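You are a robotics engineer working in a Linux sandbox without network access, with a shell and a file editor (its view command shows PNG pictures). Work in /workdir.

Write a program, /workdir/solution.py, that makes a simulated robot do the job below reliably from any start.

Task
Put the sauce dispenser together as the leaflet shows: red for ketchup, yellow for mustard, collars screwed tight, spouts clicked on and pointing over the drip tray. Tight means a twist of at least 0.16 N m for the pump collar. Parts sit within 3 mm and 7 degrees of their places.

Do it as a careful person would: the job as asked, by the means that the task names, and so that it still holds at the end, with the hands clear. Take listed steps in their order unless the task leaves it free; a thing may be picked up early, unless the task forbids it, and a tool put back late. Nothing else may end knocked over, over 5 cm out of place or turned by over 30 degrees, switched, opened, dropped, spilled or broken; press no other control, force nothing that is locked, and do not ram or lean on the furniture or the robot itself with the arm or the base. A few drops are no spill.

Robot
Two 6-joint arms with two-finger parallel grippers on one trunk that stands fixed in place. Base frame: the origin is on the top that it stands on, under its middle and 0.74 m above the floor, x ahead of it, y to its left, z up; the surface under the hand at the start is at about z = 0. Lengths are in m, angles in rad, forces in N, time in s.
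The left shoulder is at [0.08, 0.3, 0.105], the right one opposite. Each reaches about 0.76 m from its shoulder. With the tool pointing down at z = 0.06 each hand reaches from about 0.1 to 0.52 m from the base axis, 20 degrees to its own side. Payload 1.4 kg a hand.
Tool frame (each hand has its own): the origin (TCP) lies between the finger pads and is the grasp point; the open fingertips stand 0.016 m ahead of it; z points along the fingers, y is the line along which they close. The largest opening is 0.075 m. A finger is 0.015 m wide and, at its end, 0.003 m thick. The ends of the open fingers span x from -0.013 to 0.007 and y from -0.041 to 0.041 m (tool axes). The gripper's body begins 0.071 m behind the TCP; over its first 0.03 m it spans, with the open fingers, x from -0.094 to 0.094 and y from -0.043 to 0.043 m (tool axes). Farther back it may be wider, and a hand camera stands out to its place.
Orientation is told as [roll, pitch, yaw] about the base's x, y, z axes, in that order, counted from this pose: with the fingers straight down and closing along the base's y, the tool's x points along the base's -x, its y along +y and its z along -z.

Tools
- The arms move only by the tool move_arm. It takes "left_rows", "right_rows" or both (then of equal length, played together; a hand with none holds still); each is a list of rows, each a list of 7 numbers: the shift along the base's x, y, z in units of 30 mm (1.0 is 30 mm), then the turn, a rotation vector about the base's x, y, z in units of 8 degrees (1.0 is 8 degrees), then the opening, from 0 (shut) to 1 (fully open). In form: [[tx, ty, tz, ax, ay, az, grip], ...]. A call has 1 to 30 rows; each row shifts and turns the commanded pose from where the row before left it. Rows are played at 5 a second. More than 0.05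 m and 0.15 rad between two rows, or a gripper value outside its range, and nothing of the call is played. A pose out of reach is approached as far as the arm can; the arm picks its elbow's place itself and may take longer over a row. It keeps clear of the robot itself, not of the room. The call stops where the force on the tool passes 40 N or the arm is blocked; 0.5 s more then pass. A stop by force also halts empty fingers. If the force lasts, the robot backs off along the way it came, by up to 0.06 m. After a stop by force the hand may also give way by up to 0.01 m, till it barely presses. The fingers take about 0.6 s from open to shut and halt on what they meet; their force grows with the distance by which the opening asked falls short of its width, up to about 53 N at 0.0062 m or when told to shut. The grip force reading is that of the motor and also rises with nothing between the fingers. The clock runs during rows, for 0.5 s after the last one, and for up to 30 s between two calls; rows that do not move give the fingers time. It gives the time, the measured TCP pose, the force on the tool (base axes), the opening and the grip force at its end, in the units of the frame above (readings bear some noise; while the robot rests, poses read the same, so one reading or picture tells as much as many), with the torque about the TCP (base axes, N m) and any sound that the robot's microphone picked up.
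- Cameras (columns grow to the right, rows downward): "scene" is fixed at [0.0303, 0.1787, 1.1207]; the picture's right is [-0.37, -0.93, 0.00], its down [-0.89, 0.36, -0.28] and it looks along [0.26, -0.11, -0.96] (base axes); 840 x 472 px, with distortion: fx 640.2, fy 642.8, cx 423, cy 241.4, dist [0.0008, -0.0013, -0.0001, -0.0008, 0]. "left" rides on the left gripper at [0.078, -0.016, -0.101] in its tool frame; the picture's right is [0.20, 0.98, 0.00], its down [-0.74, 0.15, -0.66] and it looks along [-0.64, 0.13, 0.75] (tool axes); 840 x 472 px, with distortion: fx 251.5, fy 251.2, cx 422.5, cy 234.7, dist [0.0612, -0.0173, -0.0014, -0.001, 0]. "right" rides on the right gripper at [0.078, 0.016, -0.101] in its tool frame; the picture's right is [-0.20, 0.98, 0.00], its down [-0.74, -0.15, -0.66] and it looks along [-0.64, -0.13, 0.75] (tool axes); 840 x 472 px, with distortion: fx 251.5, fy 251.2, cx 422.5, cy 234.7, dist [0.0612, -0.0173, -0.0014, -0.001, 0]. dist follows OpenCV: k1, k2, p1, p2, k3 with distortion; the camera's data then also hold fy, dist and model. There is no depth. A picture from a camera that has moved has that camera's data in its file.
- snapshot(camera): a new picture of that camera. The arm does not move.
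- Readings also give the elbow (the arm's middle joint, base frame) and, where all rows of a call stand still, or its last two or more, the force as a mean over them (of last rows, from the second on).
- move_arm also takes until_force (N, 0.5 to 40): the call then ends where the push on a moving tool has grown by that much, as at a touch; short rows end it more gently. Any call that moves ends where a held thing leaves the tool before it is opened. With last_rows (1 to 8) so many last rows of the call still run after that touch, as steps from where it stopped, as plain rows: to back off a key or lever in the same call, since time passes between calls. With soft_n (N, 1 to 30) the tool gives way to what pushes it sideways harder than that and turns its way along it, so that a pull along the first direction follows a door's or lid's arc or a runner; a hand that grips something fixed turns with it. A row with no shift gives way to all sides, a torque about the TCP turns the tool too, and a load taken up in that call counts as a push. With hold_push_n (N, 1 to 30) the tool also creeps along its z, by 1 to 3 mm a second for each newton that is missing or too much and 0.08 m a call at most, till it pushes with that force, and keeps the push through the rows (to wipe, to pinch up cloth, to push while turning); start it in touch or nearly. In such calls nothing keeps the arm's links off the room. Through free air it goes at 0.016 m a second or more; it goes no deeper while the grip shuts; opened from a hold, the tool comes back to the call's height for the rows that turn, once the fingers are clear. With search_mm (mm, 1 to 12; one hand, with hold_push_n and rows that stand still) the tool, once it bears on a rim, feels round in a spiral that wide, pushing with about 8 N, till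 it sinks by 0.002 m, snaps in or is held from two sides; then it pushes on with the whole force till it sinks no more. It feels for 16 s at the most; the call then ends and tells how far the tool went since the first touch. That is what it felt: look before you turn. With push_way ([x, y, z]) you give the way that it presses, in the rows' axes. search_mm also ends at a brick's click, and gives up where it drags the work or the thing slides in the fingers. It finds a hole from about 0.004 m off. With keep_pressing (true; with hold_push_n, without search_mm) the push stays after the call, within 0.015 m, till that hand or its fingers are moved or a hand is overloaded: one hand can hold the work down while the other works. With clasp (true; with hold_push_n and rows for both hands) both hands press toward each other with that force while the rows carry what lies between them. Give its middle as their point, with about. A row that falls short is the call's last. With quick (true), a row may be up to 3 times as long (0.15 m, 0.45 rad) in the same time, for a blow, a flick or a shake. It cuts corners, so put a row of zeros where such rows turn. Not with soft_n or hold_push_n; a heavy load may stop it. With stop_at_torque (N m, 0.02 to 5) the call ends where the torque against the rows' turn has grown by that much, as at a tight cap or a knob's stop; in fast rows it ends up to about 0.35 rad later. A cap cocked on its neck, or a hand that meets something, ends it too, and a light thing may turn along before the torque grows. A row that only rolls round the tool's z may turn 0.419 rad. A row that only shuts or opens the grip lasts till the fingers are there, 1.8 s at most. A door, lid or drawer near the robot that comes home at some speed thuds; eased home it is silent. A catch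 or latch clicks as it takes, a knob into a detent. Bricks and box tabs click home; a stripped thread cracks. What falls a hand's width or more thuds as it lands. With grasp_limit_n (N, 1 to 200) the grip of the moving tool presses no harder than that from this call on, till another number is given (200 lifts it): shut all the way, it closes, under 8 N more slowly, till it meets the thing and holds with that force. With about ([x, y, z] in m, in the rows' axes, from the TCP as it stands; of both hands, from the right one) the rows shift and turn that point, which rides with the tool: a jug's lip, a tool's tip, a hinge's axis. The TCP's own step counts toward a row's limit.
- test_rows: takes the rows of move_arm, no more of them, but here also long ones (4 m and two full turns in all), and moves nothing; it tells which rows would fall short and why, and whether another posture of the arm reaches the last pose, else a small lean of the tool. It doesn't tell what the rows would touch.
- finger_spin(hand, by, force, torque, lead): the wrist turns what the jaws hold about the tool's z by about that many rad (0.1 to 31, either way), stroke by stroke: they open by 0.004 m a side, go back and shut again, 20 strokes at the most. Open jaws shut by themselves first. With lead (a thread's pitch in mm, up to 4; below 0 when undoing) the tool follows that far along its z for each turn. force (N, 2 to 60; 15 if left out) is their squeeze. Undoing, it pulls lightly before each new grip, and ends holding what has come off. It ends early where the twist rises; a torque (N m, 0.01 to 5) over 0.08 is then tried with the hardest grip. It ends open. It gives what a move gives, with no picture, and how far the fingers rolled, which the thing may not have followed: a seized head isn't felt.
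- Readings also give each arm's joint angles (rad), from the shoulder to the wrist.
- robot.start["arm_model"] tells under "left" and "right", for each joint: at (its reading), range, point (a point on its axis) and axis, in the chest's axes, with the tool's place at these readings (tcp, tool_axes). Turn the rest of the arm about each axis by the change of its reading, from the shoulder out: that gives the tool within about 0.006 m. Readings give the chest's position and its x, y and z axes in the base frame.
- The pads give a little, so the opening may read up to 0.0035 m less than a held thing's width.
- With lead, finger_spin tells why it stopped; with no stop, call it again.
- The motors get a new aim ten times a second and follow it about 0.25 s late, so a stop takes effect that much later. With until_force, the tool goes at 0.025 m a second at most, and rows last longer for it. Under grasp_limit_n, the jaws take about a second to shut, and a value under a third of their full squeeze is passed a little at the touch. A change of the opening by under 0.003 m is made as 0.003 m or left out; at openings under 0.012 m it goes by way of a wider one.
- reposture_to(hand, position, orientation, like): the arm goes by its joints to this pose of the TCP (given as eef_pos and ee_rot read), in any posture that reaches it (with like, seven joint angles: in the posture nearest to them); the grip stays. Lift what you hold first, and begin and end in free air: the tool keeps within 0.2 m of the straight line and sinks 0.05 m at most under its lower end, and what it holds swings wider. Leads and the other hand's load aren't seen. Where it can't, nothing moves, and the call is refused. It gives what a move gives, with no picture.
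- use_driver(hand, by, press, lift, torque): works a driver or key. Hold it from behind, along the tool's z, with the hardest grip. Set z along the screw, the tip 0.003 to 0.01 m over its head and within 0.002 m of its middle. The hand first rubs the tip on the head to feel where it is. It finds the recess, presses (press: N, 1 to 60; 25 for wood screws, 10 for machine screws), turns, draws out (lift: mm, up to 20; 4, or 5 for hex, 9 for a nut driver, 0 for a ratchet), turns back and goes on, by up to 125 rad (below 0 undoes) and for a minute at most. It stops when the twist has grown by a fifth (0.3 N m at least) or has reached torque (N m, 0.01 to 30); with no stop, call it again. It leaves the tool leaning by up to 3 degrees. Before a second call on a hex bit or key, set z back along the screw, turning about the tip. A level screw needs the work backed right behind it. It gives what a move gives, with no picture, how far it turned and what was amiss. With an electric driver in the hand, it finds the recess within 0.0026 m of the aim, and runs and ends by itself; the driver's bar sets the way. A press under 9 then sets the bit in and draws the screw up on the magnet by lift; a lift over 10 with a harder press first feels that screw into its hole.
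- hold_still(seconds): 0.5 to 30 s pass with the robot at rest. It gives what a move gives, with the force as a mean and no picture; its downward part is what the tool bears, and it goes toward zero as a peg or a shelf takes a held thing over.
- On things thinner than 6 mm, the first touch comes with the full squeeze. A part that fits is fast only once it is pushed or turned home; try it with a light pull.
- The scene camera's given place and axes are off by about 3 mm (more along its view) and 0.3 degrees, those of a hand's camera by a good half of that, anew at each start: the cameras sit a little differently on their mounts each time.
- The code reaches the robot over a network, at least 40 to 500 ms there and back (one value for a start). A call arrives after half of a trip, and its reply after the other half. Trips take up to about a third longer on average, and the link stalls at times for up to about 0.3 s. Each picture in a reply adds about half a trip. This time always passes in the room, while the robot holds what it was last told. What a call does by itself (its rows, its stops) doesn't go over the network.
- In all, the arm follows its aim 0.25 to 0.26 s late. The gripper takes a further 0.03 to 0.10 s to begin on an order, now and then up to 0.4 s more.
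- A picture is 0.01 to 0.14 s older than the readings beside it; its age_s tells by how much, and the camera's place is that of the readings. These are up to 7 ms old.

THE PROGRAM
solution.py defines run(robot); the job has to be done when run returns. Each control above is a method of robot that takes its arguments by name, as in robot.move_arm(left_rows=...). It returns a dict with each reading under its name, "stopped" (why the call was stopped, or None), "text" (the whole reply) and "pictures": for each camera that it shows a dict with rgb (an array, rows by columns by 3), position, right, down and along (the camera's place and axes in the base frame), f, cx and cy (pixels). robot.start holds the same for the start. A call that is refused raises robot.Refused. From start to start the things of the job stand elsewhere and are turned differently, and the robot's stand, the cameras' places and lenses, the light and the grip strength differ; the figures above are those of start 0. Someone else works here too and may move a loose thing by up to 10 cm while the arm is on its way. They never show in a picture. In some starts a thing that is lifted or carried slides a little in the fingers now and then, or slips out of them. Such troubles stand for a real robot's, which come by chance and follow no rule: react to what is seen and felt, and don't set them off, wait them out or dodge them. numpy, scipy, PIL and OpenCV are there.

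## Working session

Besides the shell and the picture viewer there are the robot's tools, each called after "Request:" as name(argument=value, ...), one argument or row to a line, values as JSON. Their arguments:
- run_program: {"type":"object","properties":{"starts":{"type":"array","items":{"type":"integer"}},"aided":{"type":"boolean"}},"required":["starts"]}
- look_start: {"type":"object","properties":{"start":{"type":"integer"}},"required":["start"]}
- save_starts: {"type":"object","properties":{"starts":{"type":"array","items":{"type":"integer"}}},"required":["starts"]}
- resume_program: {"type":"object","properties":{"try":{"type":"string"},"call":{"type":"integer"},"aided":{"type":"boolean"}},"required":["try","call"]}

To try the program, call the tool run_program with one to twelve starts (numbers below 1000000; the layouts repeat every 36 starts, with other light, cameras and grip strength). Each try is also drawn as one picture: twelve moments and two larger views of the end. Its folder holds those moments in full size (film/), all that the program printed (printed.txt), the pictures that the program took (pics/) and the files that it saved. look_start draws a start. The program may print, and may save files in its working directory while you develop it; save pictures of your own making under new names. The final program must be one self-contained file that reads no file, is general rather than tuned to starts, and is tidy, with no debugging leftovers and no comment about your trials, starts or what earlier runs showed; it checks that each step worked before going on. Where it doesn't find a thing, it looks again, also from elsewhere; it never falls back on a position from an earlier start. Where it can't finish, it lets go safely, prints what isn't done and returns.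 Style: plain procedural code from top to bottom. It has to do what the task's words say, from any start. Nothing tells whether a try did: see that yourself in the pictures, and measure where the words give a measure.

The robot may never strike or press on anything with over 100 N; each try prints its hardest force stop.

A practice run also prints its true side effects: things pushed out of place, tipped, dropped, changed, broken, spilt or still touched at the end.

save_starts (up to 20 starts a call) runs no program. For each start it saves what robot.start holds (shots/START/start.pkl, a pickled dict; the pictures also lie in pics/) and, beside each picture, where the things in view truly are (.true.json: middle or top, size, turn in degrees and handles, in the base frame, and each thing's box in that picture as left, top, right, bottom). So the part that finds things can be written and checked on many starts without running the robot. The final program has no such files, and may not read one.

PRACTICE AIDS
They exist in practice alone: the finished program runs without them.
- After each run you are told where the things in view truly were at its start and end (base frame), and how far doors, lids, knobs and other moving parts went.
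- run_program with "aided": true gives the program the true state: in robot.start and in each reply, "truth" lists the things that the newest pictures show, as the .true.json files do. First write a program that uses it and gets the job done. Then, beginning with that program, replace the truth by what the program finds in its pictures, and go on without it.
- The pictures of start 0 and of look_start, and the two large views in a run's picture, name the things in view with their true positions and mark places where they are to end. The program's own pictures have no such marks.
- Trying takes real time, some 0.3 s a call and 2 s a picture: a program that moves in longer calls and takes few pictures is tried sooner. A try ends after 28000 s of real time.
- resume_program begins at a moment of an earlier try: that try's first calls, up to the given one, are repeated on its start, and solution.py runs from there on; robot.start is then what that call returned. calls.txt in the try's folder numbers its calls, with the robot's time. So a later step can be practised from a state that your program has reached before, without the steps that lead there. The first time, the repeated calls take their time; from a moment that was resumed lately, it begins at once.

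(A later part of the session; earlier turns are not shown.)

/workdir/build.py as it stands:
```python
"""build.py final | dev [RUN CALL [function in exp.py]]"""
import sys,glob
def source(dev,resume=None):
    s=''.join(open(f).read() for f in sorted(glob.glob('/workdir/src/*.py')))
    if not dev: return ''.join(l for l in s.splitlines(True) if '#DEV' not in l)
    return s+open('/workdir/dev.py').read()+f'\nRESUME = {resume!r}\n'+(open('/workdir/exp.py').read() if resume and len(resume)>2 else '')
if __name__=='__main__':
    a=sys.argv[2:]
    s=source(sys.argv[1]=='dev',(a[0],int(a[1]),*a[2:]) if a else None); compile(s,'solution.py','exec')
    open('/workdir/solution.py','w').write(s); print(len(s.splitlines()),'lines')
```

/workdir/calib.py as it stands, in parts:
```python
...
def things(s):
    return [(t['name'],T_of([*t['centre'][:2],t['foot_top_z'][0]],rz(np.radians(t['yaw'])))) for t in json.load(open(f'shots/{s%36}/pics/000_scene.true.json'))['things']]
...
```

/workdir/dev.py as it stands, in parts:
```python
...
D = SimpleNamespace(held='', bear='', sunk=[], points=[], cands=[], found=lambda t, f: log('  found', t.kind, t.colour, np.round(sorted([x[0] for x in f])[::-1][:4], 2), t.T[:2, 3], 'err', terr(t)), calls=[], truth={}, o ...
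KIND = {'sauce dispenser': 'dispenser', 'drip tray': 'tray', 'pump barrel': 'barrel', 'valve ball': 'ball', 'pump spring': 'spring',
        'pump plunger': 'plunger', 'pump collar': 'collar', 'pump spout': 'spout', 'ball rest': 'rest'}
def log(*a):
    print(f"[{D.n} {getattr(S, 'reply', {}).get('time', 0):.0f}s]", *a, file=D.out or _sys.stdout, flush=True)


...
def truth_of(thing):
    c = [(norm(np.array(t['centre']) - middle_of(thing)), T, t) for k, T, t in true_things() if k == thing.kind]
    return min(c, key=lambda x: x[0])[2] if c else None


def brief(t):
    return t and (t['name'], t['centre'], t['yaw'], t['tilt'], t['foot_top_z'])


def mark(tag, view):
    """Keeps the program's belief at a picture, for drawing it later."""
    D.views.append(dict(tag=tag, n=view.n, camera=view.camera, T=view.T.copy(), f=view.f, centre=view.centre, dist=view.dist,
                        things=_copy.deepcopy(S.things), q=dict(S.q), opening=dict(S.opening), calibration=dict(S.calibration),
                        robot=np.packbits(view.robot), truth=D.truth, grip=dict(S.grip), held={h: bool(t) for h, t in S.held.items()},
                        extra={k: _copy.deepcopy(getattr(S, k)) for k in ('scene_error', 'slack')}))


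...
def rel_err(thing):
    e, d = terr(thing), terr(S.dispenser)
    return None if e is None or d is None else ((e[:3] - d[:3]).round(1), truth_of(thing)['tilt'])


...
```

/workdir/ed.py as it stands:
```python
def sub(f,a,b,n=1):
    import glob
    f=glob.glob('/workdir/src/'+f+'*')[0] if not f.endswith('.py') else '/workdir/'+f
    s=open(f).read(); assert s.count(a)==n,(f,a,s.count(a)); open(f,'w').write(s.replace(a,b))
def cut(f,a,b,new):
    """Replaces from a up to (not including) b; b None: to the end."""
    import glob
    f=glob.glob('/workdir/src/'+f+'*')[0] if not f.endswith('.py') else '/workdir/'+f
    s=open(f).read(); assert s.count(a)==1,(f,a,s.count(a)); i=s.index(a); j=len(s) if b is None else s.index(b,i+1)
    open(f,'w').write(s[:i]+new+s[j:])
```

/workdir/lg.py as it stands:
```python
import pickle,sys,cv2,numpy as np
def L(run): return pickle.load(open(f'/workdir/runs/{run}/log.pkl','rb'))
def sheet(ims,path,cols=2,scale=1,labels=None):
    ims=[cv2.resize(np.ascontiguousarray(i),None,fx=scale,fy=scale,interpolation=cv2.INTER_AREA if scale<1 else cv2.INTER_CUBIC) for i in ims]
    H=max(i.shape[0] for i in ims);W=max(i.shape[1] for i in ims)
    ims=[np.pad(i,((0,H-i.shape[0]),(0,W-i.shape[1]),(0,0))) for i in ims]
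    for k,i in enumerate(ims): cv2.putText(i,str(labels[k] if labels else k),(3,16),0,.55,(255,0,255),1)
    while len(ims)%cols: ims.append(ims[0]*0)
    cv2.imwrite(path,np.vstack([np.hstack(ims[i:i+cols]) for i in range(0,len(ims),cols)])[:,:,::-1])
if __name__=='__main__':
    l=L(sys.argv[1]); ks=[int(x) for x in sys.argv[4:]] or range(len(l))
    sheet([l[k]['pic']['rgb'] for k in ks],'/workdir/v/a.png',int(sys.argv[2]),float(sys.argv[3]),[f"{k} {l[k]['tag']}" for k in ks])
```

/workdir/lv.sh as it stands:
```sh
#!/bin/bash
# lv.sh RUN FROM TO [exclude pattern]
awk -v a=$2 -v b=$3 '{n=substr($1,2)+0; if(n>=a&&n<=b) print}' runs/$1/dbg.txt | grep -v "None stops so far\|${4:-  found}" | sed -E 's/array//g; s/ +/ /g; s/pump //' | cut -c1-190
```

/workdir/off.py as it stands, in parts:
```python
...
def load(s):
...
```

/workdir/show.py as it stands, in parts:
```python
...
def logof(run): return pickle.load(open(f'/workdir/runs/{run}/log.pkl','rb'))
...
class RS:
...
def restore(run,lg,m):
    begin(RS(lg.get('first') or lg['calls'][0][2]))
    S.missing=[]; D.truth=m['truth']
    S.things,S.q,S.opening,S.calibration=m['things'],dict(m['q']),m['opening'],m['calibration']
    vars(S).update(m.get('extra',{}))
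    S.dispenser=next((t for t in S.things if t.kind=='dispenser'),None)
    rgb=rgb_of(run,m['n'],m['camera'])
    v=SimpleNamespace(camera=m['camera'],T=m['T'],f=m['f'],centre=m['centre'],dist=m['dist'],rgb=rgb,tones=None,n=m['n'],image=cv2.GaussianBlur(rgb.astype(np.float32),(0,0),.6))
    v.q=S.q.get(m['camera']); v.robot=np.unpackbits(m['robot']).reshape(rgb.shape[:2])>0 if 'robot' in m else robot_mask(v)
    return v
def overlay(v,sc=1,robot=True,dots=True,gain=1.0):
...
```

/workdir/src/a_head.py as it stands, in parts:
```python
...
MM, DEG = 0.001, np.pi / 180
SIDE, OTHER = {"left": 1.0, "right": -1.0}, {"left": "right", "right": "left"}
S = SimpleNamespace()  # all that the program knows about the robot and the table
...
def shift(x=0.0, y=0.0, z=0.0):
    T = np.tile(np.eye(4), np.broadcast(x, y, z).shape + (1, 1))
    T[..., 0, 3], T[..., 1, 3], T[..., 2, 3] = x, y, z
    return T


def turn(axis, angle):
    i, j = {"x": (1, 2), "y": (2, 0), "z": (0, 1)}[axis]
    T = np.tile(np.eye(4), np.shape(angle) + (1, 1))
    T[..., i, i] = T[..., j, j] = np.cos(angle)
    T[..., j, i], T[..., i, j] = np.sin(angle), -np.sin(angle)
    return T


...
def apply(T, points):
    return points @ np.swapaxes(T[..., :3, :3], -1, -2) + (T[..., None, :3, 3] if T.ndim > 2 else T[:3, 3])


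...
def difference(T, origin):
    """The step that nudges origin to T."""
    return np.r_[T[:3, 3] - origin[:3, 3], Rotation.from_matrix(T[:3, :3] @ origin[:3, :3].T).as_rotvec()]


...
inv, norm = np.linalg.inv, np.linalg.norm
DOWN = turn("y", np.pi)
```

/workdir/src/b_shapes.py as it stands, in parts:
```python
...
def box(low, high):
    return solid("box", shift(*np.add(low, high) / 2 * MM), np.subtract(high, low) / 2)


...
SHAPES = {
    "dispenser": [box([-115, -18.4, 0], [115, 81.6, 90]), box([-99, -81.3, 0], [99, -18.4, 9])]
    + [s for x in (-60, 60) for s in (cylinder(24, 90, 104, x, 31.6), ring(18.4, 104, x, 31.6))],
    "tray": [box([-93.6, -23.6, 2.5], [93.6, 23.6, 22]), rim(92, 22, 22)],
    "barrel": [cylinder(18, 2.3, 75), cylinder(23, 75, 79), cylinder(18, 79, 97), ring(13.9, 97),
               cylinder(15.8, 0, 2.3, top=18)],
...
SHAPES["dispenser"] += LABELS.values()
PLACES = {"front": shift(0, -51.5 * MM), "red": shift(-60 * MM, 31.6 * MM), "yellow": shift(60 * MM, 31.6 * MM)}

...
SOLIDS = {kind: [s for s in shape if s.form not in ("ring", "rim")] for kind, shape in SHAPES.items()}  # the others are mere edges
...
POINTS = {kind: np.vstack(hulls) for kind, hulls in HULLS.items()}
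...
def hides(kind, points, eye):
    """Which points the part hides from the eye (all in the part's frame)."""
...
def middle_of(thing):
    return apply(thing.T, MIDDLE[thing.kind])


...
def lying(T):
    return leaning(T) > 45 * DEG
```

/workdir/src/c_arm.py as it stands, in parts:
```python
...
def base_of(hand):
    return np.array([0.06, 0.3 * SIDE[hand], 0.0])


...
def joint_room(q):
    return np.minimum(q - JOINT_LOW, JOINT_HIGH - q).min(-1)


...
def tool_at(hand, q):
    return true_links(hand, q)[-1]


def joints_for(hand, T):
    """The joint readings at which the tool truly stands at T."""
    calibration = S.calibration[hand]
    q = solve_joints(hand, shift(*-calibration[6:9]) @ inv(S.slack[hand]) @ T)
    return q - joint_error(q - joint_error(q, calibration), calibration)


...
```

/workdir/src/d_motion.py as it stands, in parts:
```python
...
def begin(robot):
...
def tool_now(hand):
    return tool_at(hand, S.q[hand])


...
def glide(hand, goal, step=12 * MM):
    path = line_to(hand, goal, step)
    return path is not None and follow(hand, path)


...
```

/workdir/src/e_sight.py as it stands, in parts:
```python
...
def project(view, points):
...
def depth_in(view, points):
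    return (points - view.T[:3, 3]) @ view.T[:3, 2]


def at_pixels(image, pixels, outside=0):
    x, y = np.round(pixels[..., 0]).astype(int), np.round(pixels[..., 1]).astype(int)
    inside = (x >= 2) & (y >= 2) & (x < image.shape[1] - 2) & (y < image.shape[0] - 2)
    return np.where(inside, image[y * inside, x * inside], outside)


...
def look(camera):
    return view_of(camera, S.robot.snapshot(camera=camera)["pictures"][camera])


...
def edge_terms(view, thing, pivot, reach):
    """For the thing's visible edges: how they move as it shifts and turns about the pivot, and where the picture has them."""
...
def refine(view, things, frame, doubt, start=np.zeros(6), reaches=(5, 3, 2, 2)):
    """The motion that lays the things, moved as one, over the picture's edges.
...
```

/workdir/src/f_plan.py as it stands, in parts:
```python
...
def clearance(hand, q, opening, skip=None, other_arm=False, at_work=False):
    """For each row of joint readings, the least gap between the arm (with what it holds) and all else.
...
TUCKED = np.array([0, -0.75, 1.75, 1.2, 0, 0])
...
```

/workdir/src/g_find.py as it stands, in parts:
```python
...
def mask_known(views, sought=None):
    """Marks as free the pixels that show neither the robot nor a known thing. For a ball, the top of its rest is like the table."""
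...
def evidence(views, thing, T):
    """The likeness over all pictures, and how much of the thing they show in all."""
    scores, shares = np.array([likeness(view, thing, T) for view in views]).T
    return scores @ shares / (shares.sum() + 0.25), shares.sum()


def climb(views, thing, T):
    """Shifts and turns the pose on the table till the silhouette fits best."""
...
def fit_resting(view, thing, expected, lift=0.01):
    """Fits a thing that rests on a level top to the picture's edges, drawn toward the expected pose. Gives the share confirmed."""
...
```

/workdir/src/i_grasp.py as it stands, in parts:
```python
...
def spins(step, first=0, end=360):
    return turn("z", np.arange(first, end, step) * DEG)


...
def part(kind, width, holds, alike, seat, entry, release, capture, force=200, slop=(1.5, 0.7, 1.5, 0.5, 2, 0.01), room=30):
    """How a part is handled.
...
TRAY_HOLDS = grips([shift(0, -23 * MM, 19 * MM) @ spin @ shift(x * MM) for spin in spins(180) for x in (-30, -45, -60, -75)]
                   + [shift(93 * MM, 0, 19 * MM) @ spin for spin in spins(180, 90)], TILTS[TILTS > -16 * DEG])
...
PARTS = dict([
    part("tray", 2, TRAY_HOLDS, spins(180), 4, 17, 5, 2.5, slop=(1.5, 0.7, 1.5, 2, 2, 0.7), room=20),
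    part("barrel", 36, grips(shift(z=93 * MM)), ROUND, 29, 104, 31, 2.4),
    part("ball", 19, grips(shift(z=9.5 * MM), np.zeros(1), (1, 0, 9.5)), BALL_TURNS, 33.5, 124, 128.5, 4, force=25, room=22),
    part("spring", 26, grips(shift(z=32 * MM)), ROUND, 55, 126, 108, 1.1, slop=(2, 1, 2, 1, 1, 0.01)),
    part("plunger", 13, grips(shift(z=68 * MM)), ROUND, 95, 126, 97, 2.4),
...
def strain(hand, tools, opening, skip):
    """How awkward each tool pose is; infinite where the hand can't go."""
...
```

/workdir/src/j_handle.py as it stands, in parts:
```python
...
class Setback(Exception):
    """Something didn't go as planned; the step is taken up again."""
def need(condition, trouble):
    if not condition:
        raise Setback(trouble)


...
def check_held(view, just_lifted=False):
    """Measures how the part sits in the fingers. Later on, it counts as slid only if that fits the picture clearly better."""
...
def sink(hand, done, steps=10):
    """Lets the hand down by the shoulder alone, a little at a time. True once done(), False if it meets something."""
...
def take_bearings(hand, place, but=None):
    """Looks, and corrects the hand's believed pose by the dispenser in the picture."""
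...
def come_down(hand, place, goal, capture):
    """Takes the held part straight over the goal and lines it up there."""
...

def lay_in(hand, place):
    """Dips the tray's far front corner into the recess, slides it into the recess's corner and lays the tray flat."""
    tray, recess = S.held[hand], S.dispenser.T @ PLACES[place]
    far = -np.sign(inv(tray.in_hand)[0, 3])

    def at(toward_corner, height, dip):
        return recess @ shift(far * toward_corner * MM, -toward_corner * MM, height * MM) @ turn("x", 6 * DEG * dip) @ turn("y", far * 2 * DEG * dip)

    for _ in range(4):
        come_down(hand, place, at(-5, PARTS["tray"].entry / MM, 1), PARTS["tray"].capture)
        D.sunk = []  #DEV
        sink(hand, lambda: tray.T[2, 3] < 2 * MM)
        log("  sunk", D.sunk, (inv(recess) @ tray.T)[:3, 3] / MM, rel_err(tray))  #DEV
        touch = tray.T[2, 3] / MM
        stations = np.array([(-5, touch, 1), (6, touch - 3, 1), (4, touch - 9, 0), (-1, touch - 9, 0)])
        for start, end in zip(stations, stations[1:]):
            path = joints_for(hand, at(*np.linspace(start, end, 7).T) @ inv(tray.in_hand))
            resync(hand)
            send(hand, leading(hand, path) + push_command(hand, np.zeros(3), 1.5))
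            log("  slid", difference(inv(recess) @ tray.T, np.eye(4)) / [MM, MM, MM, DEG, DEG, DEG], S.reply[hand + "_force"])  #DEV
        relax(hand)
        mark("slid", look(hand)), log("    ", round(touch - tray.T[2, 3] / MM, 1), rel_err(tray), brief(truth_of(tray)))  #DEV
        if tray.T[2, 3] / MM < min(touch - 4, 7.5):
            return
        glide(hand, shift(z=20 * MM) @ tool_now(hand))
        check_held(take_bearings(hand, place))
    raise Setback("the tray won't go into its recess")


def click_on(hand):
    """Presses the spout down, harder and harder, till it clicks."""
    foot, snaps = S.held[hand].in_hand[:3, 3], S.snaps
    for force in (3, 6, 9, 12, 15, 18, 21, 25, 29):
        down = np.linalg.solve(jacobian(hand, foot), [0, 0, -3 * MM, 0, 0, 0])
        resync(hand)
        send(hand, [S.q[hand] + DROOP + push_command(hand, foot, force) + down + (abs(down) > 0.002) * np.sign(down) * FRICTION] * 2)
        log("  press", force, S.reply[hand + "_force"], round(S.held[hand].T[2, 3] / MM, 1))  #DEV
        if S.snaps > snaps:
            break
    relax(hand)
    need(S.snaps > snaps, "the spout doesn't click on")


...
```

View /workdir/v/a.png

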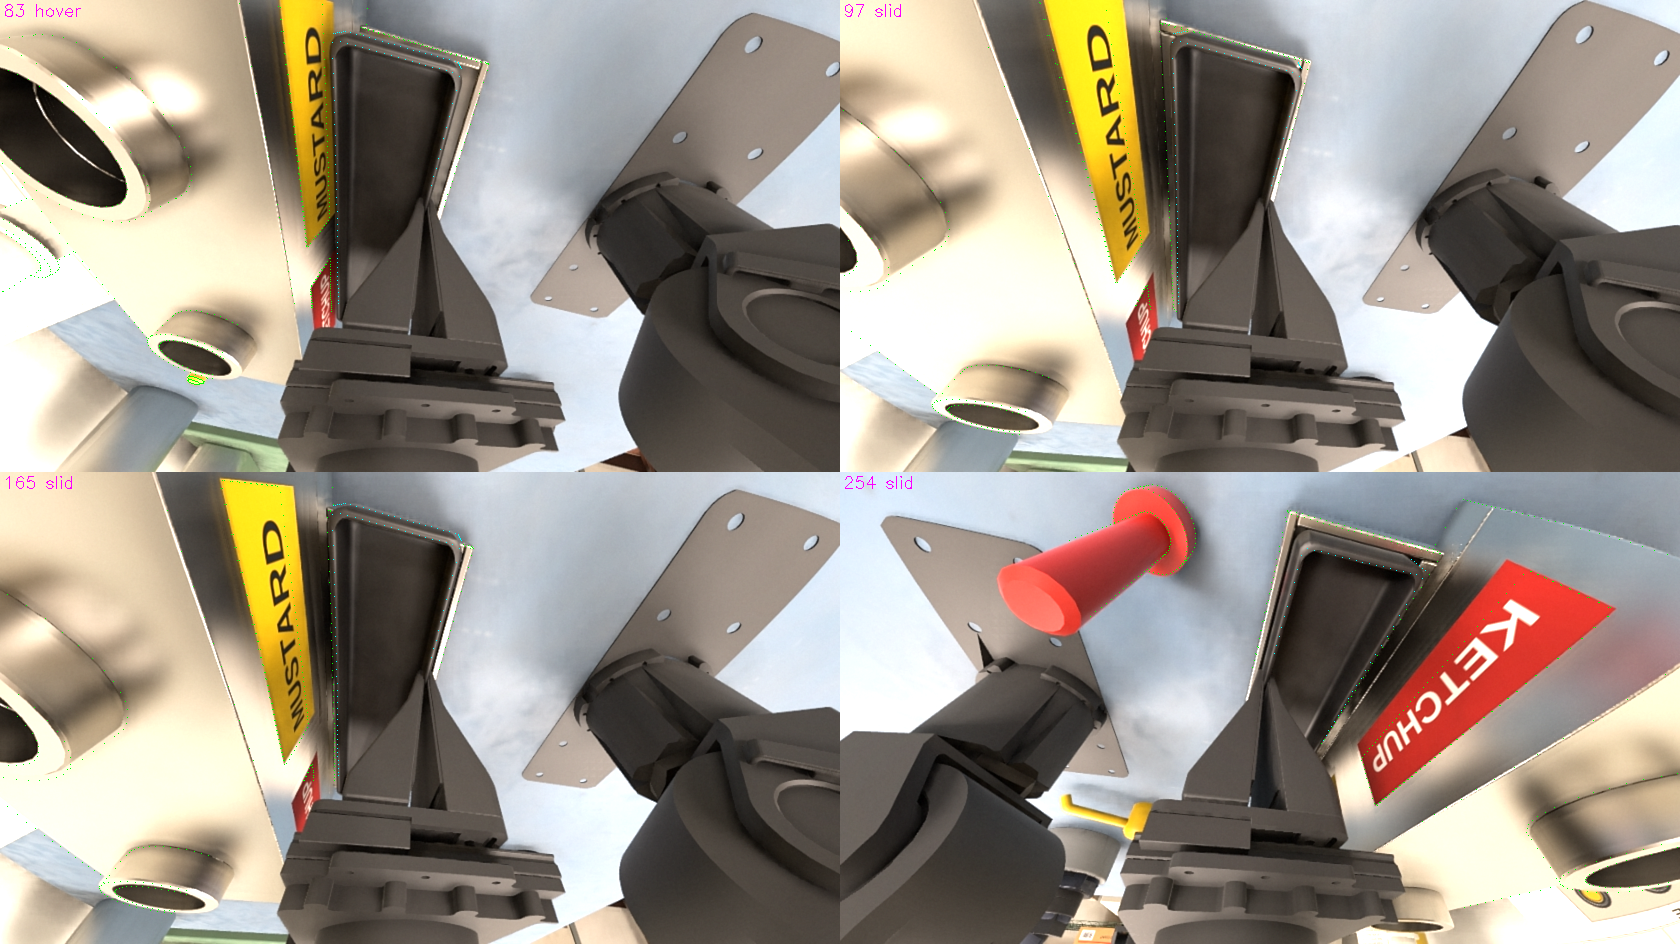

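```bash
cd /workdir && cat > t.py <<'E'
from show import *
import glob,os
c=[]
for d in sorted(glob.glob('runs/02[23]_*')):
    run=os.path.basename(d); lg=logof(run)
    done=lg['points'][1][0] if len(lg['points'])>1 else 0
    for m in lg['views']:
        if m['camera']=='scene' or m['n']>done-5: continue
        D_=[t for t in m['things'] if t.kind=='dispenser']
        if not D_: continue
        e=apply(inv(D_[0].T),m['T'][:3,3])
        v=SimpleNamespace(T=m['T'],f=m['f'],centre=m['centre'],dist=m['dist'])
        for sx in (-1,1):
            p=apply(D_[0].T,np.array([sx*.099,-.081,.009])); u=project(v,p); dist=norm(p-v.T[:3,3])
            if depth_in(v,p)>.03 and 40<u[0]<800 and 40<u[1]<430 and not np.unpackbits(m['robot']).reshape(472,840)[int(u[1]),int(u[0])]:
                c.append((dist/np.sqrt(1-(e[2]/dist)**2+1e-3),run,m['n'],sx,m['tag']))
c.sort(); seen=set(); ims=[];L=[]
for _,run,n,sx,tag in c:
    if (run,tag) in seen or len(ims)==6: continue
    seen.add((run,tag)); lg=logof(run); m=[m for m in lg['views'] if m['n']==n][-1]; v=restore(run,lg,m)
    p=apply(S.dispenser.T,np.array([sx*.09,-.06,.009])); u=project(v,p); sc=260/(0.05/depth_in(v,p)*v.f[0])
    im=cv2.warpAffine(np.clip(v.rgb*1.3,0,255).astype(np.uint8),np.array([[sc,0,260-sc*u[0]],[0,sc,260-sc*u[1]]]),(520,520),flags=cv2.INTER_CUBIC)
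    e=edge_terms(v,S.dispenser,p,2)
    for w in e.pixels: cv2.circle(im,tuple(np.round((w-u)*sc+260).astype(int)),1,(0,255,0),-1)
    ims.append(im);L.append(f'{run} {n} {tag}')
sheet(ims,'/workdir/v/a.png',3,1,L)
E
python3 t.py
```

```text
/workdir/t.py:16: RuntimeWarning: invalid value encountered in sqrt
  c.append((dist/np.sqrt(1-(e[2]/dist)**2+1e-3),run,m['n'],sx,m['tag']))
```

View /workdir/v/a.png

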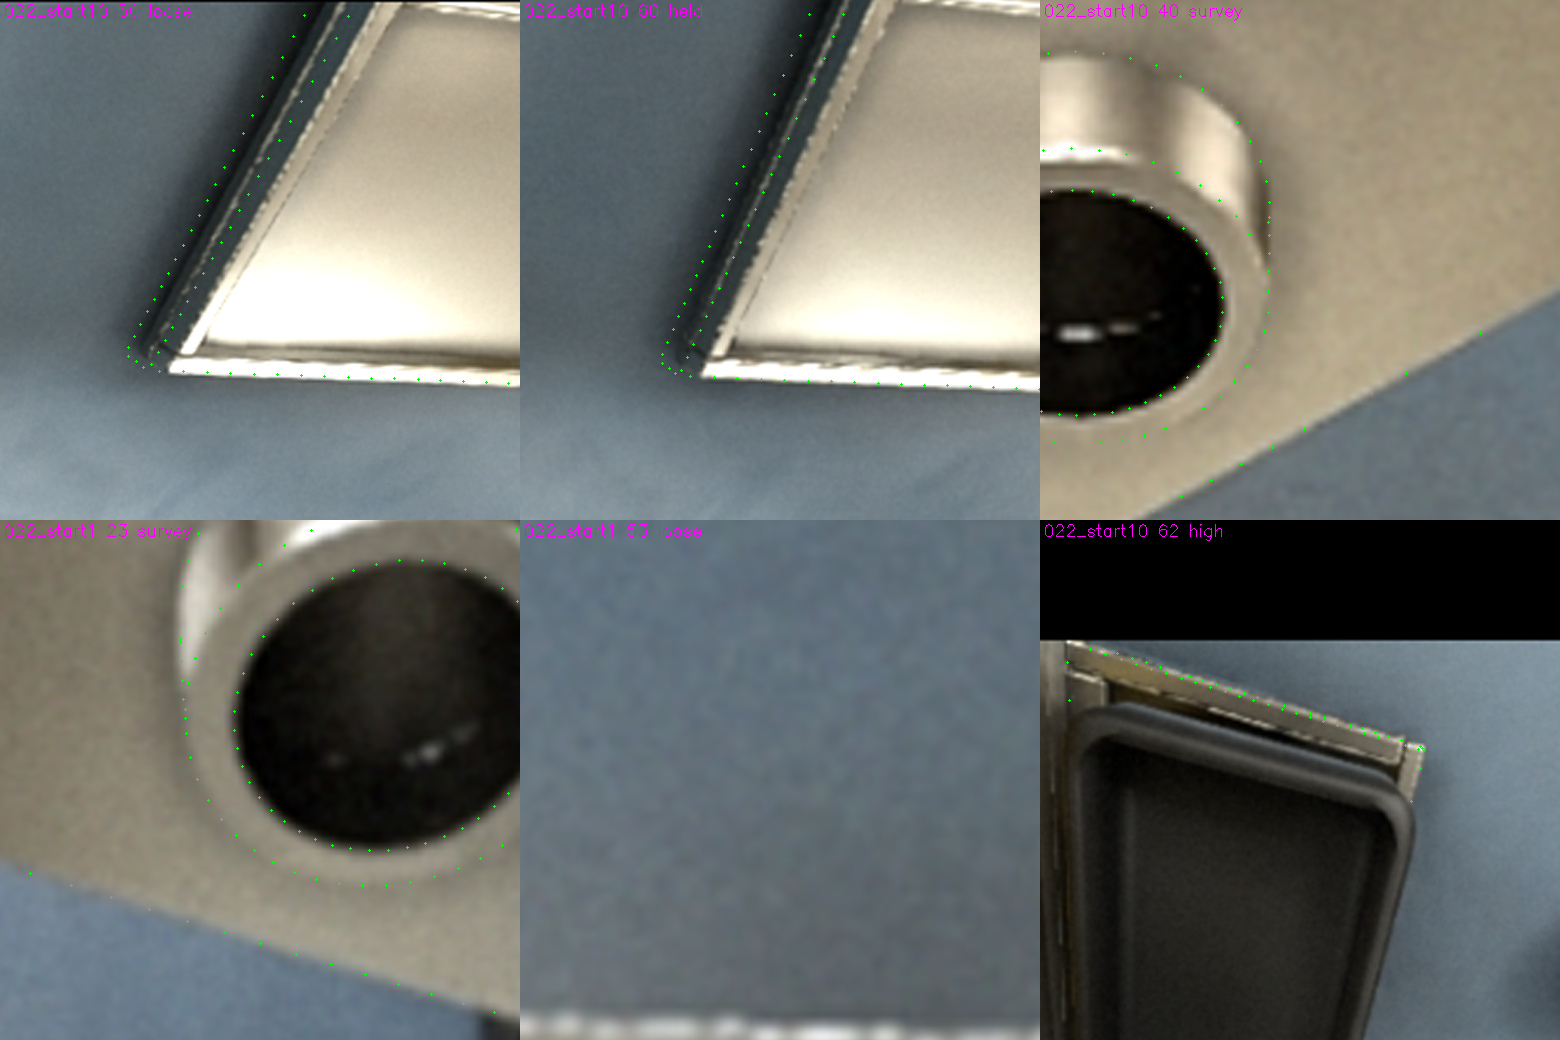

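```bash
cd /workdir && cat > t.py <<'E'
from show import *
import glob,os
ledge=SHAPES['dispenser'][1]
acc={k:0 for k in ('front','end','back')}; cnt=dict.fromkeys(acc,0)
U=np.arange(-8,8.01,.25); Z=np.arange(0,18.01,.25)
for d in sorted(glob.glob('runs/02[23]_*')):
    run=os.path.basename(d); lg=logof(run)
    first=[m['n'] for m in lg['views'] if m['tag']=='high'][:1]
    if not first or run.endswith('t7'): continue
    for m in lg['views']:
        if m['camera']=='scene' or m['n']>=first[0] or m['tag']!='survey': continue
        v=restore(run,lg,m)
        if S.dispenser is None: continue
        e=apply(inv(S.dispenser.T),v.T[:3,3])
        if norm(e)>.42: continue
        S.things=[S.dispenser]
        motion,match=refine(v,[S.dispenser],S.dispenser.T,[2,2,2,.3,.3,.3])
        if match<.65: continue
        T=motion@S.dispenser.T; e=apply(inv(T),v.T[:3,3])
        g=v.image; gm=np.hypot(*[norm(cv2.Sobel(g,-1,*d_)/8,axis=2) for d_ in((1,0),(0,1))]); gm=np.sqrt(gm).astype(np.float32)
        for name,sx in (('front',0),('end',1),('end',-1),('back',0)):
            u,z,t=np.meshgrid(U,Z,np.linspace(-1,1,15),indexing='ij')
            P={'front':np.stack([t*85,-80+u,z],-1),'end':np.stack([sx*(98+u),-50+t*20,z],-1),'back':np.stack([t*85,-24+u,z],-1)}[name]*MM
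            mid=P[32,48]; 
            o=SOLIDS['dispenser']; SOLIDS['dispenser']=[o[0]]; hid=hides('dispenser',mid,e); SOLIDS['dispenser']=o
            ok=~hid&~at_pixels(v.robot,project(v,apply(T,mid)),True)
            if ok.sum()<6: continue
            px=project(v,apply(T,P[:,:,ok].reshape(-1,3))).reshape(len(U)*len(Z),-1,2).astype(np.float32)
            a=cv2.remap(gm,px,None,cv2.INTER_CUBIC).mean(1).reshape(len(U),len(Z))
            acc[name]=acc[name]+(a-cv2.GaussianBlur(a,(0,0),6))/a.mean(); cnt[name]+=1
print(cnt); ims=[]
for k,a in acc.items():
    pk=(a==cv2.dilate(a,np.ones((5,5)))); idx=np.argwhere(pk); idx=idx[np.argsort(-a[pk])][:6]
    print(k,[({'front':-80,'end':98,'back':-24}[k]+U[i],Z[j],round(float(a[i,j]),1)) for i,j in idx])
    ims.append(cv2.resize(cv2.applyColorMap(cv2.normalize(a.T[::-1],None,0,255,cv2.NORM_MINMAX).astype(np.uint8),cv2.COLORMAP_JET)[:,:,::-1],None,fx=6,fy=6))
sheet(ims,'/workdir/v/a.png',3,1,list(acc))
E
python3 t.py
```

```text
{'front': 53, 'end': 119, 'back': 60}
front [(np.float64(-81.5), np.float64(9.75), 27.5), (np.float64(-78.25), np.float64(10.75), 12.9), (np.float64(-79.0), np.float64(5.0), 12.1), (np.float64(-81.25), np.float64(15.75), 9.7), (np.float64(-85.75), np.float64(18.0), 7.2), (np.float64(-81.75), np.float64(2.75), 6.9)]
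end [(np.float64(100.25), np.float64(11.25), 38.8), (np.float64(96.25), np.float64(10.5), 29.2), (np.float64(99.0), np.float64(7.75), 26.7), (np.float64(97.0), np.float64(4.0), 19.7), (np.float64(101.5), np.float64(5.0), 15.1), (np.float64(93.25), np.float64(13.5), 11.1)]
back [(np.float64(-25.75), np.float64(9.5), 12.8), (np.float64(-25.0), np.float64(4.25), 9.1), (np.float64(-16.0), np.float64(14.5), 7.5), (np.float64(-23.5), np.float64(10.75), 6.5), (np.float64(-19.5), np.float64(18.0), 5.9), (np.float64(-23.0), np.float64(5.25), 5.3)]
```

```bash
cd /workdir && cat > e.py <<'E'
from ed import *
sub('b','box([-99, -81.3, 0], [99, -18.4, 9])','box([-99.7, -81.5, 0], [99.7, -18.4, 10.3])')
sub('b','"front": shift(0, -51.5 * MM)','"front": shift(0, -51.7 * MM)')
sub('i','part("tray", 2, TRAY_HOLDS, spins(180), 4, 17, 5, 2.5,','part("tray", 2, TRAY_HOLDS, spins(180), 4, 13, 5, 2.5,')
cut('j','def lay_in','def click_on','''# The tray's way in: toward its far end, toward the front, over the rim (mm); its far end's dip, its front's dip (shares of the whole).
TRAY_WAY = np.array([[-7, 6, 7, 0, 0], [-7, -4, 7, 0, 0], [-7, -4, 2, 1, 1], [8, -4, 2, 1, 1], [6, -4, -6, 0.5, 1], [2, 7, -5, 0.5, 1],
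                     [0, 5, -5, 0.5, 0], [0, 0, -4, 0.5, 0]])


def lay_in(hand, place):
    """Feels the recess's rim with the tray, then slides it aslant against the far and the front wall and lays it flat."""
    tray, recess = S.held[hand], S.dispenser.T @ PLACES[place]
    edge = shift(inv(tray.in_hand)[0, 3], POINTS["tray"][:, 1].min())  # its bottom edge under the fingers
    far = -np.sign(edge[0, 3])

    def at(along, across, height, pitch, roll):
        return recess @ shift(far * along * MM, -across * MM, height * MM) @ edge @ turn("y", far * pitch * DEG) @ turn("x", roll * DEG) @ inv(edge)

    def touch():
        D.sunk = []  #DEV
        sink(hand, lambda: (tray.T @ edge)[2, 3] < -4 * MM)
        mark("slid", look(hand)), log("  touch", D.sunk, (inv(recess) @ tray.T @ edge)[:3, 3] / MM, rel_err(tray), brief(truth_of(tray)))  #DEV
        return (tray.T @ edge)[2, 3] / MM

    rolls = np.array([12, 9, 6, 3])
    rolls = rolls[np.isfinite(strain(hand, at(0, 5, 6, 3, rolls) @ inv(tray.in_hand), 0, tray))]
    need(len(rolls), "no room to dip the tray into its recess")
    for _ in range(3):
        come_down(hand, place, at(*TRAY_WAY[0, :2], PARTS["tray"].entry / MM, 0, 0), PARTS["tray"].capture)
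        rim = touch()
        for station in TRAY_WAY * [1, 1, 1, 5, rolls[0]] + [0, 0, rim, 0, 0]:
            for _ in range(2):
                glide(hand, at(*station) @ inv(tray.in_hand), 3 * MM)
            log("  slid", station, difference(inv(recess) @ tray.T @ edge, edge) / [MM, MM, MM, DEG, DEG, DEG], S.reply[hand + "_force"])  #DEV
        if touch() < rim - 3.5:
            return
        glide(hand, shift(z=25 * MM) @ tool_now(hand))
        check_held(take_bearings(hand, place))
    raise Setback("the tray won't go into its recess")


''')
E
python3 e.py; python3 - <<'E'
import sys; sys.path.insert(0,'/workdir')
from show import *
ims=[];L=[]
for run in ('023_start3','023_start7'):
    lg=logof(run); print(run,[(m['n'],m['tag']) for m in lg['views']][:22])
    for m in [m for m in lg['views'] if m['camera']=='scene'][:2]:
        ims.append(overlay(restore(run,lg,m)));L.append(run+' %d'%m['n'])
    print([(t['name'],t['centre'],t['yaw']) for t in lg['calls'][0][2]['truth']], lg['calls'][0][2]['pictures']['scene']['position'])
sheet(ims,'/workdir/v/a.png',2,1,L)
E
head -20 runs/023_start3/dbg.txt | cut -c1-200
```

```text
023_start3 [(9, 'scene'), (14, 'scene')]
[('sauce dispenser', [0.468, 0.114, 0.052], 135.0), ('drip tray', [0.696, 0.244, 0.011], -137.0), ('pump barrel', [0.61, 0.36, 0.049], 60.0), ('valve ball', [0.276, -0.041, 0.01], 154.0), ('pump spring', [0.376, 0.408, 0.02], 8.0), ('pump plunger', [0.583, -0.019, 0.04], 33.0), ('pump barrel', [0.242, 0.033, 0.049], 67.0), ('valve ball', [0.441, -0.086, 0.01], -147.0), ('pump spring', [0.367, 0.293, 0.02], -178.0), ('pump plunger', [0.781, 0.179, 0.04], 106.0), ('pump collar', [0.719, 0.394, 0.02], -127.0), ('pump spout', [0.527, 0.309, 0.015], 69.0), ('pump collar', [0.172, -0.11, 0.02], 6.0), ('pump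 spout', [0.306, -0.327, 0.015], -79.0), ('ball rest', [0.297, -0.17, 0.007], -135.0), ('yellow mustard refill', [0.233, -0.587, 0.13], -130.0)] [-0.436 -0.087  0.721]
023_start7 [(9, 'scene'), (14, 'scene'), (0, 'survey'), (9, 'survey'), (14, 'survey'), (17, 'survey'), (20, 'survey'), (23, 'survey'), (26, 'survey'), (29, 'survey'), (34, 'survey'), (37, 'survey'), (42, 'survey'), (45, 'survey'), (48, 'survey'), (55, 'loose'), (58, 'loose'), (66, 'held'), (81, 'loose'), (89, 'loose'), (99, 'held'), (107, 'loose')]
[('sauce dispenser', [0.333, 0.298, 0.052], 9.0), ('drip tray', [0.779, 0.31, 0.011], -37.0), ('pump barrel', [0.614, 0.352, 0.049], -150.0), ('valve ball', [0.272, -0.183, 0.01], -46.0), ('pump spring', [0.46, 0.172, 0.02], -87.0), ('pump plunger', [0.554, 0.076, 0.04], -136.0), ('pump barrel', [0.232, -0.246, 0.049], -28.0), ('valve ball', [0.438, -0.054, 0.01], -57.0), ('pump spring', [0.267, 0.066, 0.02], -13.0), ('pump plunger', [0.559, 0.191, 0.04], 92.0), ('pump collar', [0.631, 0.502, 0.02], 103.0), ('pump spout', [0.437, 0.512, 0.015], -148.0), ('pump collar', [0.469, 0.017, 0.02], 129.0), ('pump spout', [0.149, -0.038, 0.015], -39.0), ('ball rest', [0.297, -0.099, 0.007], -135.0), ('yellow mustard refill', [0.233, -0.516, 0.13], -130.0)] [-0.55   0.091  0.474]
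[14 19s]   found spout red [1.08 0.91 0.86 0.8 ] [0.495 0.323] err [-0.9  1.4 -0.  -0.4]
[14 19s]   found spout yellow [1.31 1.02 1.01 0.93] [ 0.341 -0.319] err [ 2.1  1.5 -0.  -0.5]
[14 19s]   found rest None [1.76 1.76 0.97] [ 0.297 -0.168] err [ 0.3  1.7 -0.   0. ]
[14 19s]   found collar None [1.51] [ 0.172 -0.109] err [ 0.2  1.4 -0. ]
[14 19s]   found barrel None [0.75] [0.55  0.334] err [-59.6 -26.1  -0.5]
[14 19s]   found ball None [1.36 1.34] [ 0.276 -0.04 ] err [ 0.   1.  -0.5]
[14 19s]   found ball None [1.34] [ 0.441 -0.085] err [ 0.   1.  -0.5]
[14 19s]   found spring None [1.23 1.13] [0.368 0.294] err [1. 1. 0.]
[14 19s]   found spring None [1.13] [0.376 0.409] err [0. 1. 0.]
[14 19s] SETBACK the dispenser is nowhere to be seen
[18 30s] cpu 6 rss 205
```

View /workdir/v/a.png

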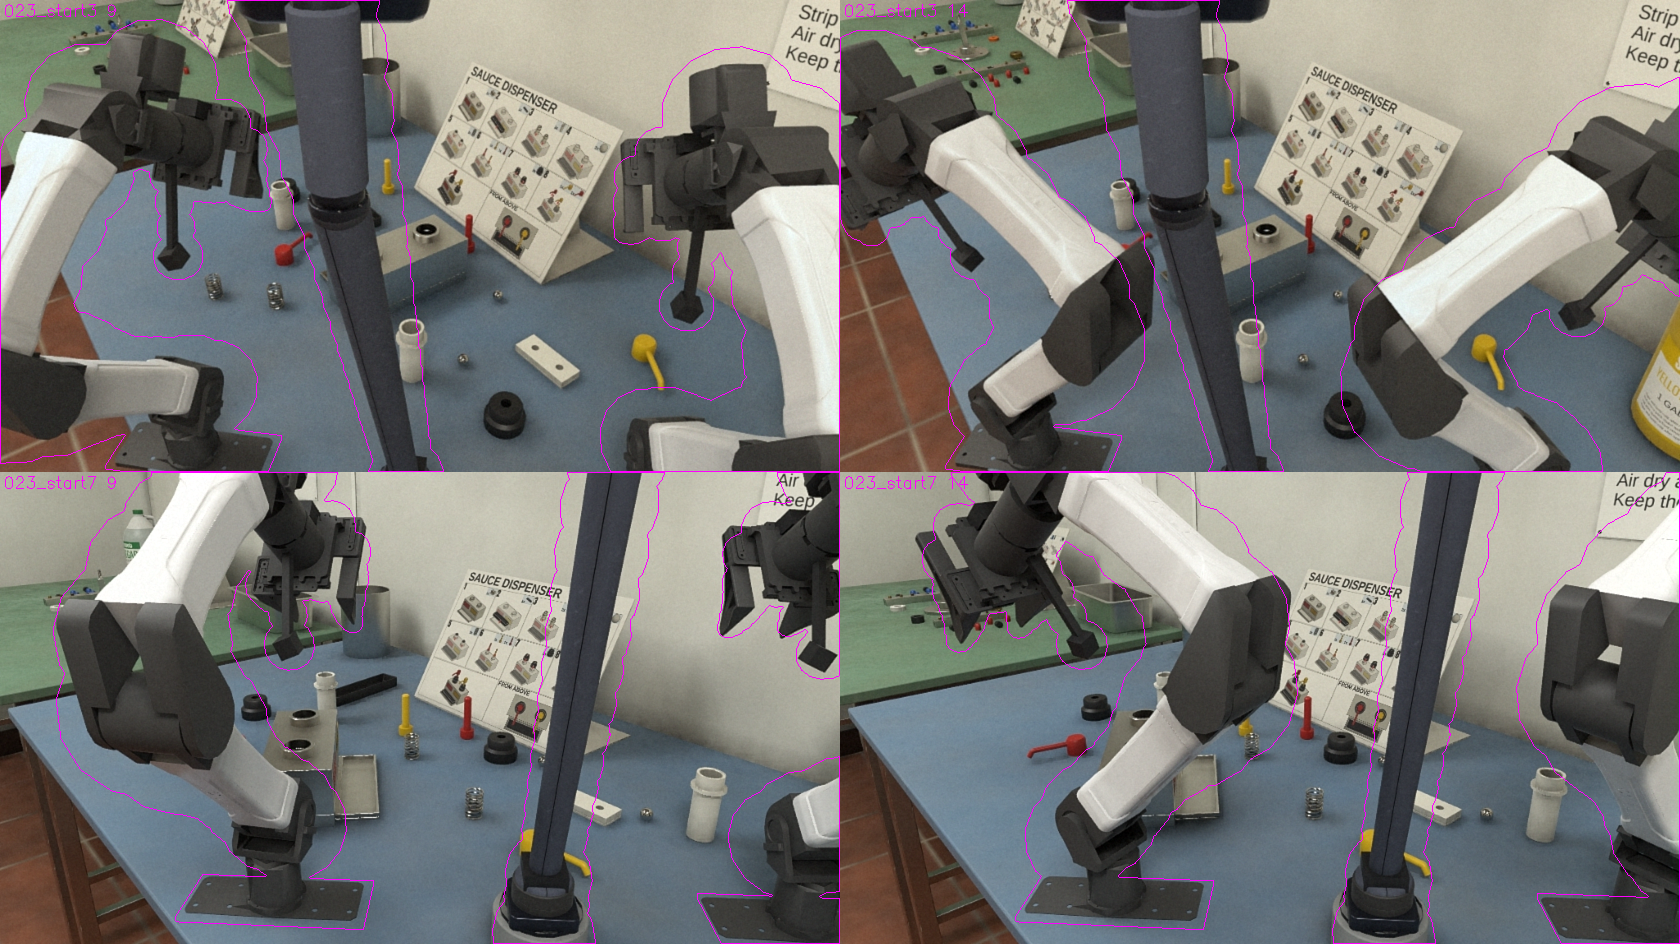

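```bash
cd /workdir && ./lv.sh 023_start7 440 520 "refit\|NOTE\|miss\|slid" | cut -c1-165 | head -40; cat > t.py <<'E'
from show import *
import glob,os
for d in sorted(glob.glob('runs/02[0-3]_*')):
  run=os.path.basename(d)
  try: lg=logof(run)
  except Exception: continue
  for m in lg['views']:
    if m['tag']!='loose': continue
    ts=[k for k,t in enumerate(m['things']) if lying(t.T)]
    if not ts: continue
    v=restore(run,lg,m); t=S.things[ts[0]]
    if norm(t.T[:3,3]-v.T[:3,3])>.25: continue
    mid=shift(*middle_of(t)); out=[]
    T0=t.T
    for s in (T0, mid@turn('z',np.pi)@inv(mid)@T0):
        mask_known([v],t); t.T=climb([v],t,s); mt=fit_resting(v,t,s,1.5); out.append((round(evidence([v],t,t.T)[0],2),round(mt,2)))
    print(run,m['n'],t.kind,np.array(out).ravel())
begin(RS(lg['calls'][0][2]))
print(tool_at('left',TUCKED)[:3,3])
for r in (.12,.15,.18):
  for tilt in (15,20,25,30):
    zs=np.arange(.2,.4,.01); q=joints_for('left',shift(*base_of('left'))@shift(r,0,zs)@turn('y',-tilt*DEG)@DOWN); ok=(joint_room(q)>.08)
    S.things=[]; ok&=clearance('left',q,.075)>.035
    print(r,tilt,zs[ok][[0,-1]] if ok.any() else None)
E
python3 t.py
```

```text
[441 506s] loose barrel 0.46 0.54 [ 0.524 6.006 -0. ] err [52. 87.7 1.1]
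[446 511s] loose barrel 0.59 0.46 [-0.465 0.989 -0. ] err [51.4 88.9 1.1]
[474 548s] lost ball None 0.05 4.0 [ 0.274 -0.181]
[474 548s] lost rest None -0.09 3.15 [ 0.269 -0.258]
[474 548s] found rest None [1.36 0.91] [ 0.307 -0.104] err [ 6.1 -2.5 -0. 0.3]
[474 548s] found barrel None [1.42 1.12] [ 0.272 -0.235] err [ 4.9 -2.9 1.1]
[474 548s] found ball None [1.18] [ 0.281 -0.184] err [ 5. -2. -0.5]
[474 548s] PICK barrel left 2.28 tilt 42 45 at [ 0.272 -0.235] to [0.39 0.341 0.031] lying
[480 563s] loose barrel 0.05 0.48 [ 6.344 0.195 -0. ] err [ 5.9 -7. 1.1]
[480 563s] SETBACK the barrel is no longer where it was
[481 563s] found barrel None [0.71] [ 0.186 -0.191] err [ -7.8 -14.4 1.1]
[481 563s] PICK barrel right 3.88 tilt 34 57 at [ 0.186 -0.191] to [0.16 0.08 0. ] lying
[486 583s] SETBACK no free way for the arm
[487 583s] PICK barrel right 4.17 tilt 26 75 at [ 0.186 -0.191] to [ 0.28 -0. 0. ] lying
[491 597s] loose barrel 0.47 0.54 [22.279 35.754 0. ] err [-2.4 -1.6 1.1]
[491 597s] SETBACK the barrel has been moved
[492 597s] PICK barrel right 3.72 tilt 39 51 at [ 0.208 -0.156] to [0.16 0.08 0. ] lying
[496 611s] loose barrel 0.49 0.52 [-0.592 5.458 0. ] err [-4.6 2.7 1.1]
[500 615s] loose barrel 0.48 0.44 [0.43 2.308 0. ] err [-5.2 4.3 1.1]
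[509 624s] lifted 35.0 held 0.36 0.66 [ 2.921 -2.984 0.579 2.665 1.801 -0.093] err [-3.2 0.7 3.9]
[520 640s] set down [97.2, 97.0, 96.8] [0.159 0.082 0.003]
023_start17 287 spring [-0.    0.15 -0.    0.14]
023_start17 321 spring [-0.    0.09 -0.    0.09]
023_start17 376 spring [0.55 0.65 0.55 0.64]
023_start17 380 spring [0.45 0.61 0.45 0.63]
023_start5 605 collar [-0.04  0.   -0.04  0.  ]
023_start7 436 barrel [0.48 0.37 0.48 0.4 ]
023_start7 441 barrel [0.46 0.5  0.47 0.43]
023_start7 446 barrel [0.63 0.51 0.59 0.33]
023_start7 491 barrel [0.55 0.56 0.65 0.88]
023_start7 496 barrel [0.49 0.53 0.64 0.81]
023_start7 500 barrel [0.48 0.43 0.65 0.92]
[0.24  0.3   0.301]
0.12 15 None
0.12 20 None
0.12 25 None
0.12 30 None
0.15 15 None
0.15 20 None
0.15 25 None
0.15 30 [0.23 0.24]
0.18 15 [0.2 0.2]
0.18 20 [0.2  0.22]
0.18 25 [0.2  0.24]
0.18 30 [0.2  0.26]
```

```bash
cd /workdir && ./lv.sh 023_start7 395 441 "refit\|NOTE\|miss\|slid" | cut -c1-165 | tail -12; cat > t.py <<'E'
from show import *
import glob,os,json
lg=logof('023_start7'); begin(RS(lg['calls'][0][2])); S.things=[]
for z in (.28,.3,.32):
  for tilt in (25,30,35,40,45):
    rs=np.arange(.1,.4,.01); q=joints_for('left',shift(*base_of('left'))@shift(rs,0,z)@turn('y',-tilt*DEG)@DOWN); ok=(joint_room(q)>.05)
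    ok&=clearance('left',q,.075)>.03
    print(z,tilt,rs[ok][[0,-1]] if ok.any() else None)
print(os.listdir('shots/0'))
import collections
o=collections.defaultdict(list)
for k in range(36):
    for f in glob.glob(f'shots/{k}/**/*scene*.true.json',recursive=True)[:1]:
        j=json.load(open(f)); j=j if isinstance(j,list) else j['things']
        for t in j:
            if t['name'] not in KIND: o[t['name']].append((k,round(min(norm(np.array(t['centre'][:2])-base_of(h)[:2]) for h in SIDE),2),t['foot_top_z'][1]))
for k,v in o.items(): print(k,len(v),[(a,float(b),c) for a,b,c in sorted(v,key=lambda x:x[1])[:8]])
E
python3 t.py
```

```text
[424 486s] lowered [-1.042 -0.344 1.33 ] [0.3, -0.2, 0.0]
[427 489s] seated 0.82 [-0.109 -0.25 0.173 0.33 -0.373 -0. ] bear 0.75 [ 1.29 -0.893 0.595 -0.391 -0.345 0.06 ] ('barrel', [0.268, 0.319, 0.078], -135.0, 0, [0.029, 
[427 489s] DONE barrel red
[428 489s] PICK barrel left 1.89 tilt 45 45 at [ 0.276 -0.264] to [0.39 0.341 0.031] 
[431 495s] loose barrel 0.23 0.29 [-36.857 4.775 0. ] err [ 7.1 -12.8 -0.5]
[431 495s] SETBACK the barrel is no longer where it was
[432 495s] found barrel None [0.84] [ 0.336 -0.094] err [ 57.7 138.7 -27.9]
[432 495s] PICK barrel left 2.25 tilt 36 54 at [ 0.336 -0.094] to [0.39 0.341 0.031] lying
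[436 502s] loose barrel 0.42 0.33 [-10.02 24.463 -0. ] err [49.2 84.2 1.1]
[436 502s] SETBACK the barrel has been moved
[437 502s] PICK barrel left 2.72 tilt 31 66 at [ 0.326 -0.07 ] to [0.39 0.341 0.031] lying
[441 506s] loose barrel 0.46 0.54 [ 0.524 6.006 -0. ] err [52. 87.7 1.1]
0.28 25 None
0.28 30 [0.2  0.39]
0.28 35 [0.16 0.4 ]
0.28 40 [0.13 0.4 ]
0.28 45 [0.11 0.4 ]
0.3 25 None
0.3 30 None
0.3 35 [0.2 0.4]
0.3 40 [0.16 0.4 ]
0.3 45 [0.13 0.4 ]
0.32 25 None
0.32 30 None
0.32 35 [0.27 0.34]
0.32 40 [0.19 0.4 ]
0.32 45 [0.15 0.4 ]
['start.pkl', 'pics']
leaflet 32 [(33, 0.41, 0.265), (34, 0.51, 0.265), (2, 0.56, 0.265), (6, 0.62, 0.265), (21, 0.63, 0.265), (25, 0.63, 0.265), (0, 0.64, 0.265), (1, 0.64, 0.265)]
utensil crock 1 [(1, 0.69, 0.17)]
yellow mustard refill 6 [(7, 0.28, 0.26), (12, 0.29, 0.26), (3, 0.34, 0.26), (2, 0.57, 0.26), (11, 0.7, 0.26), (18, 0.7, 0.26)]
```

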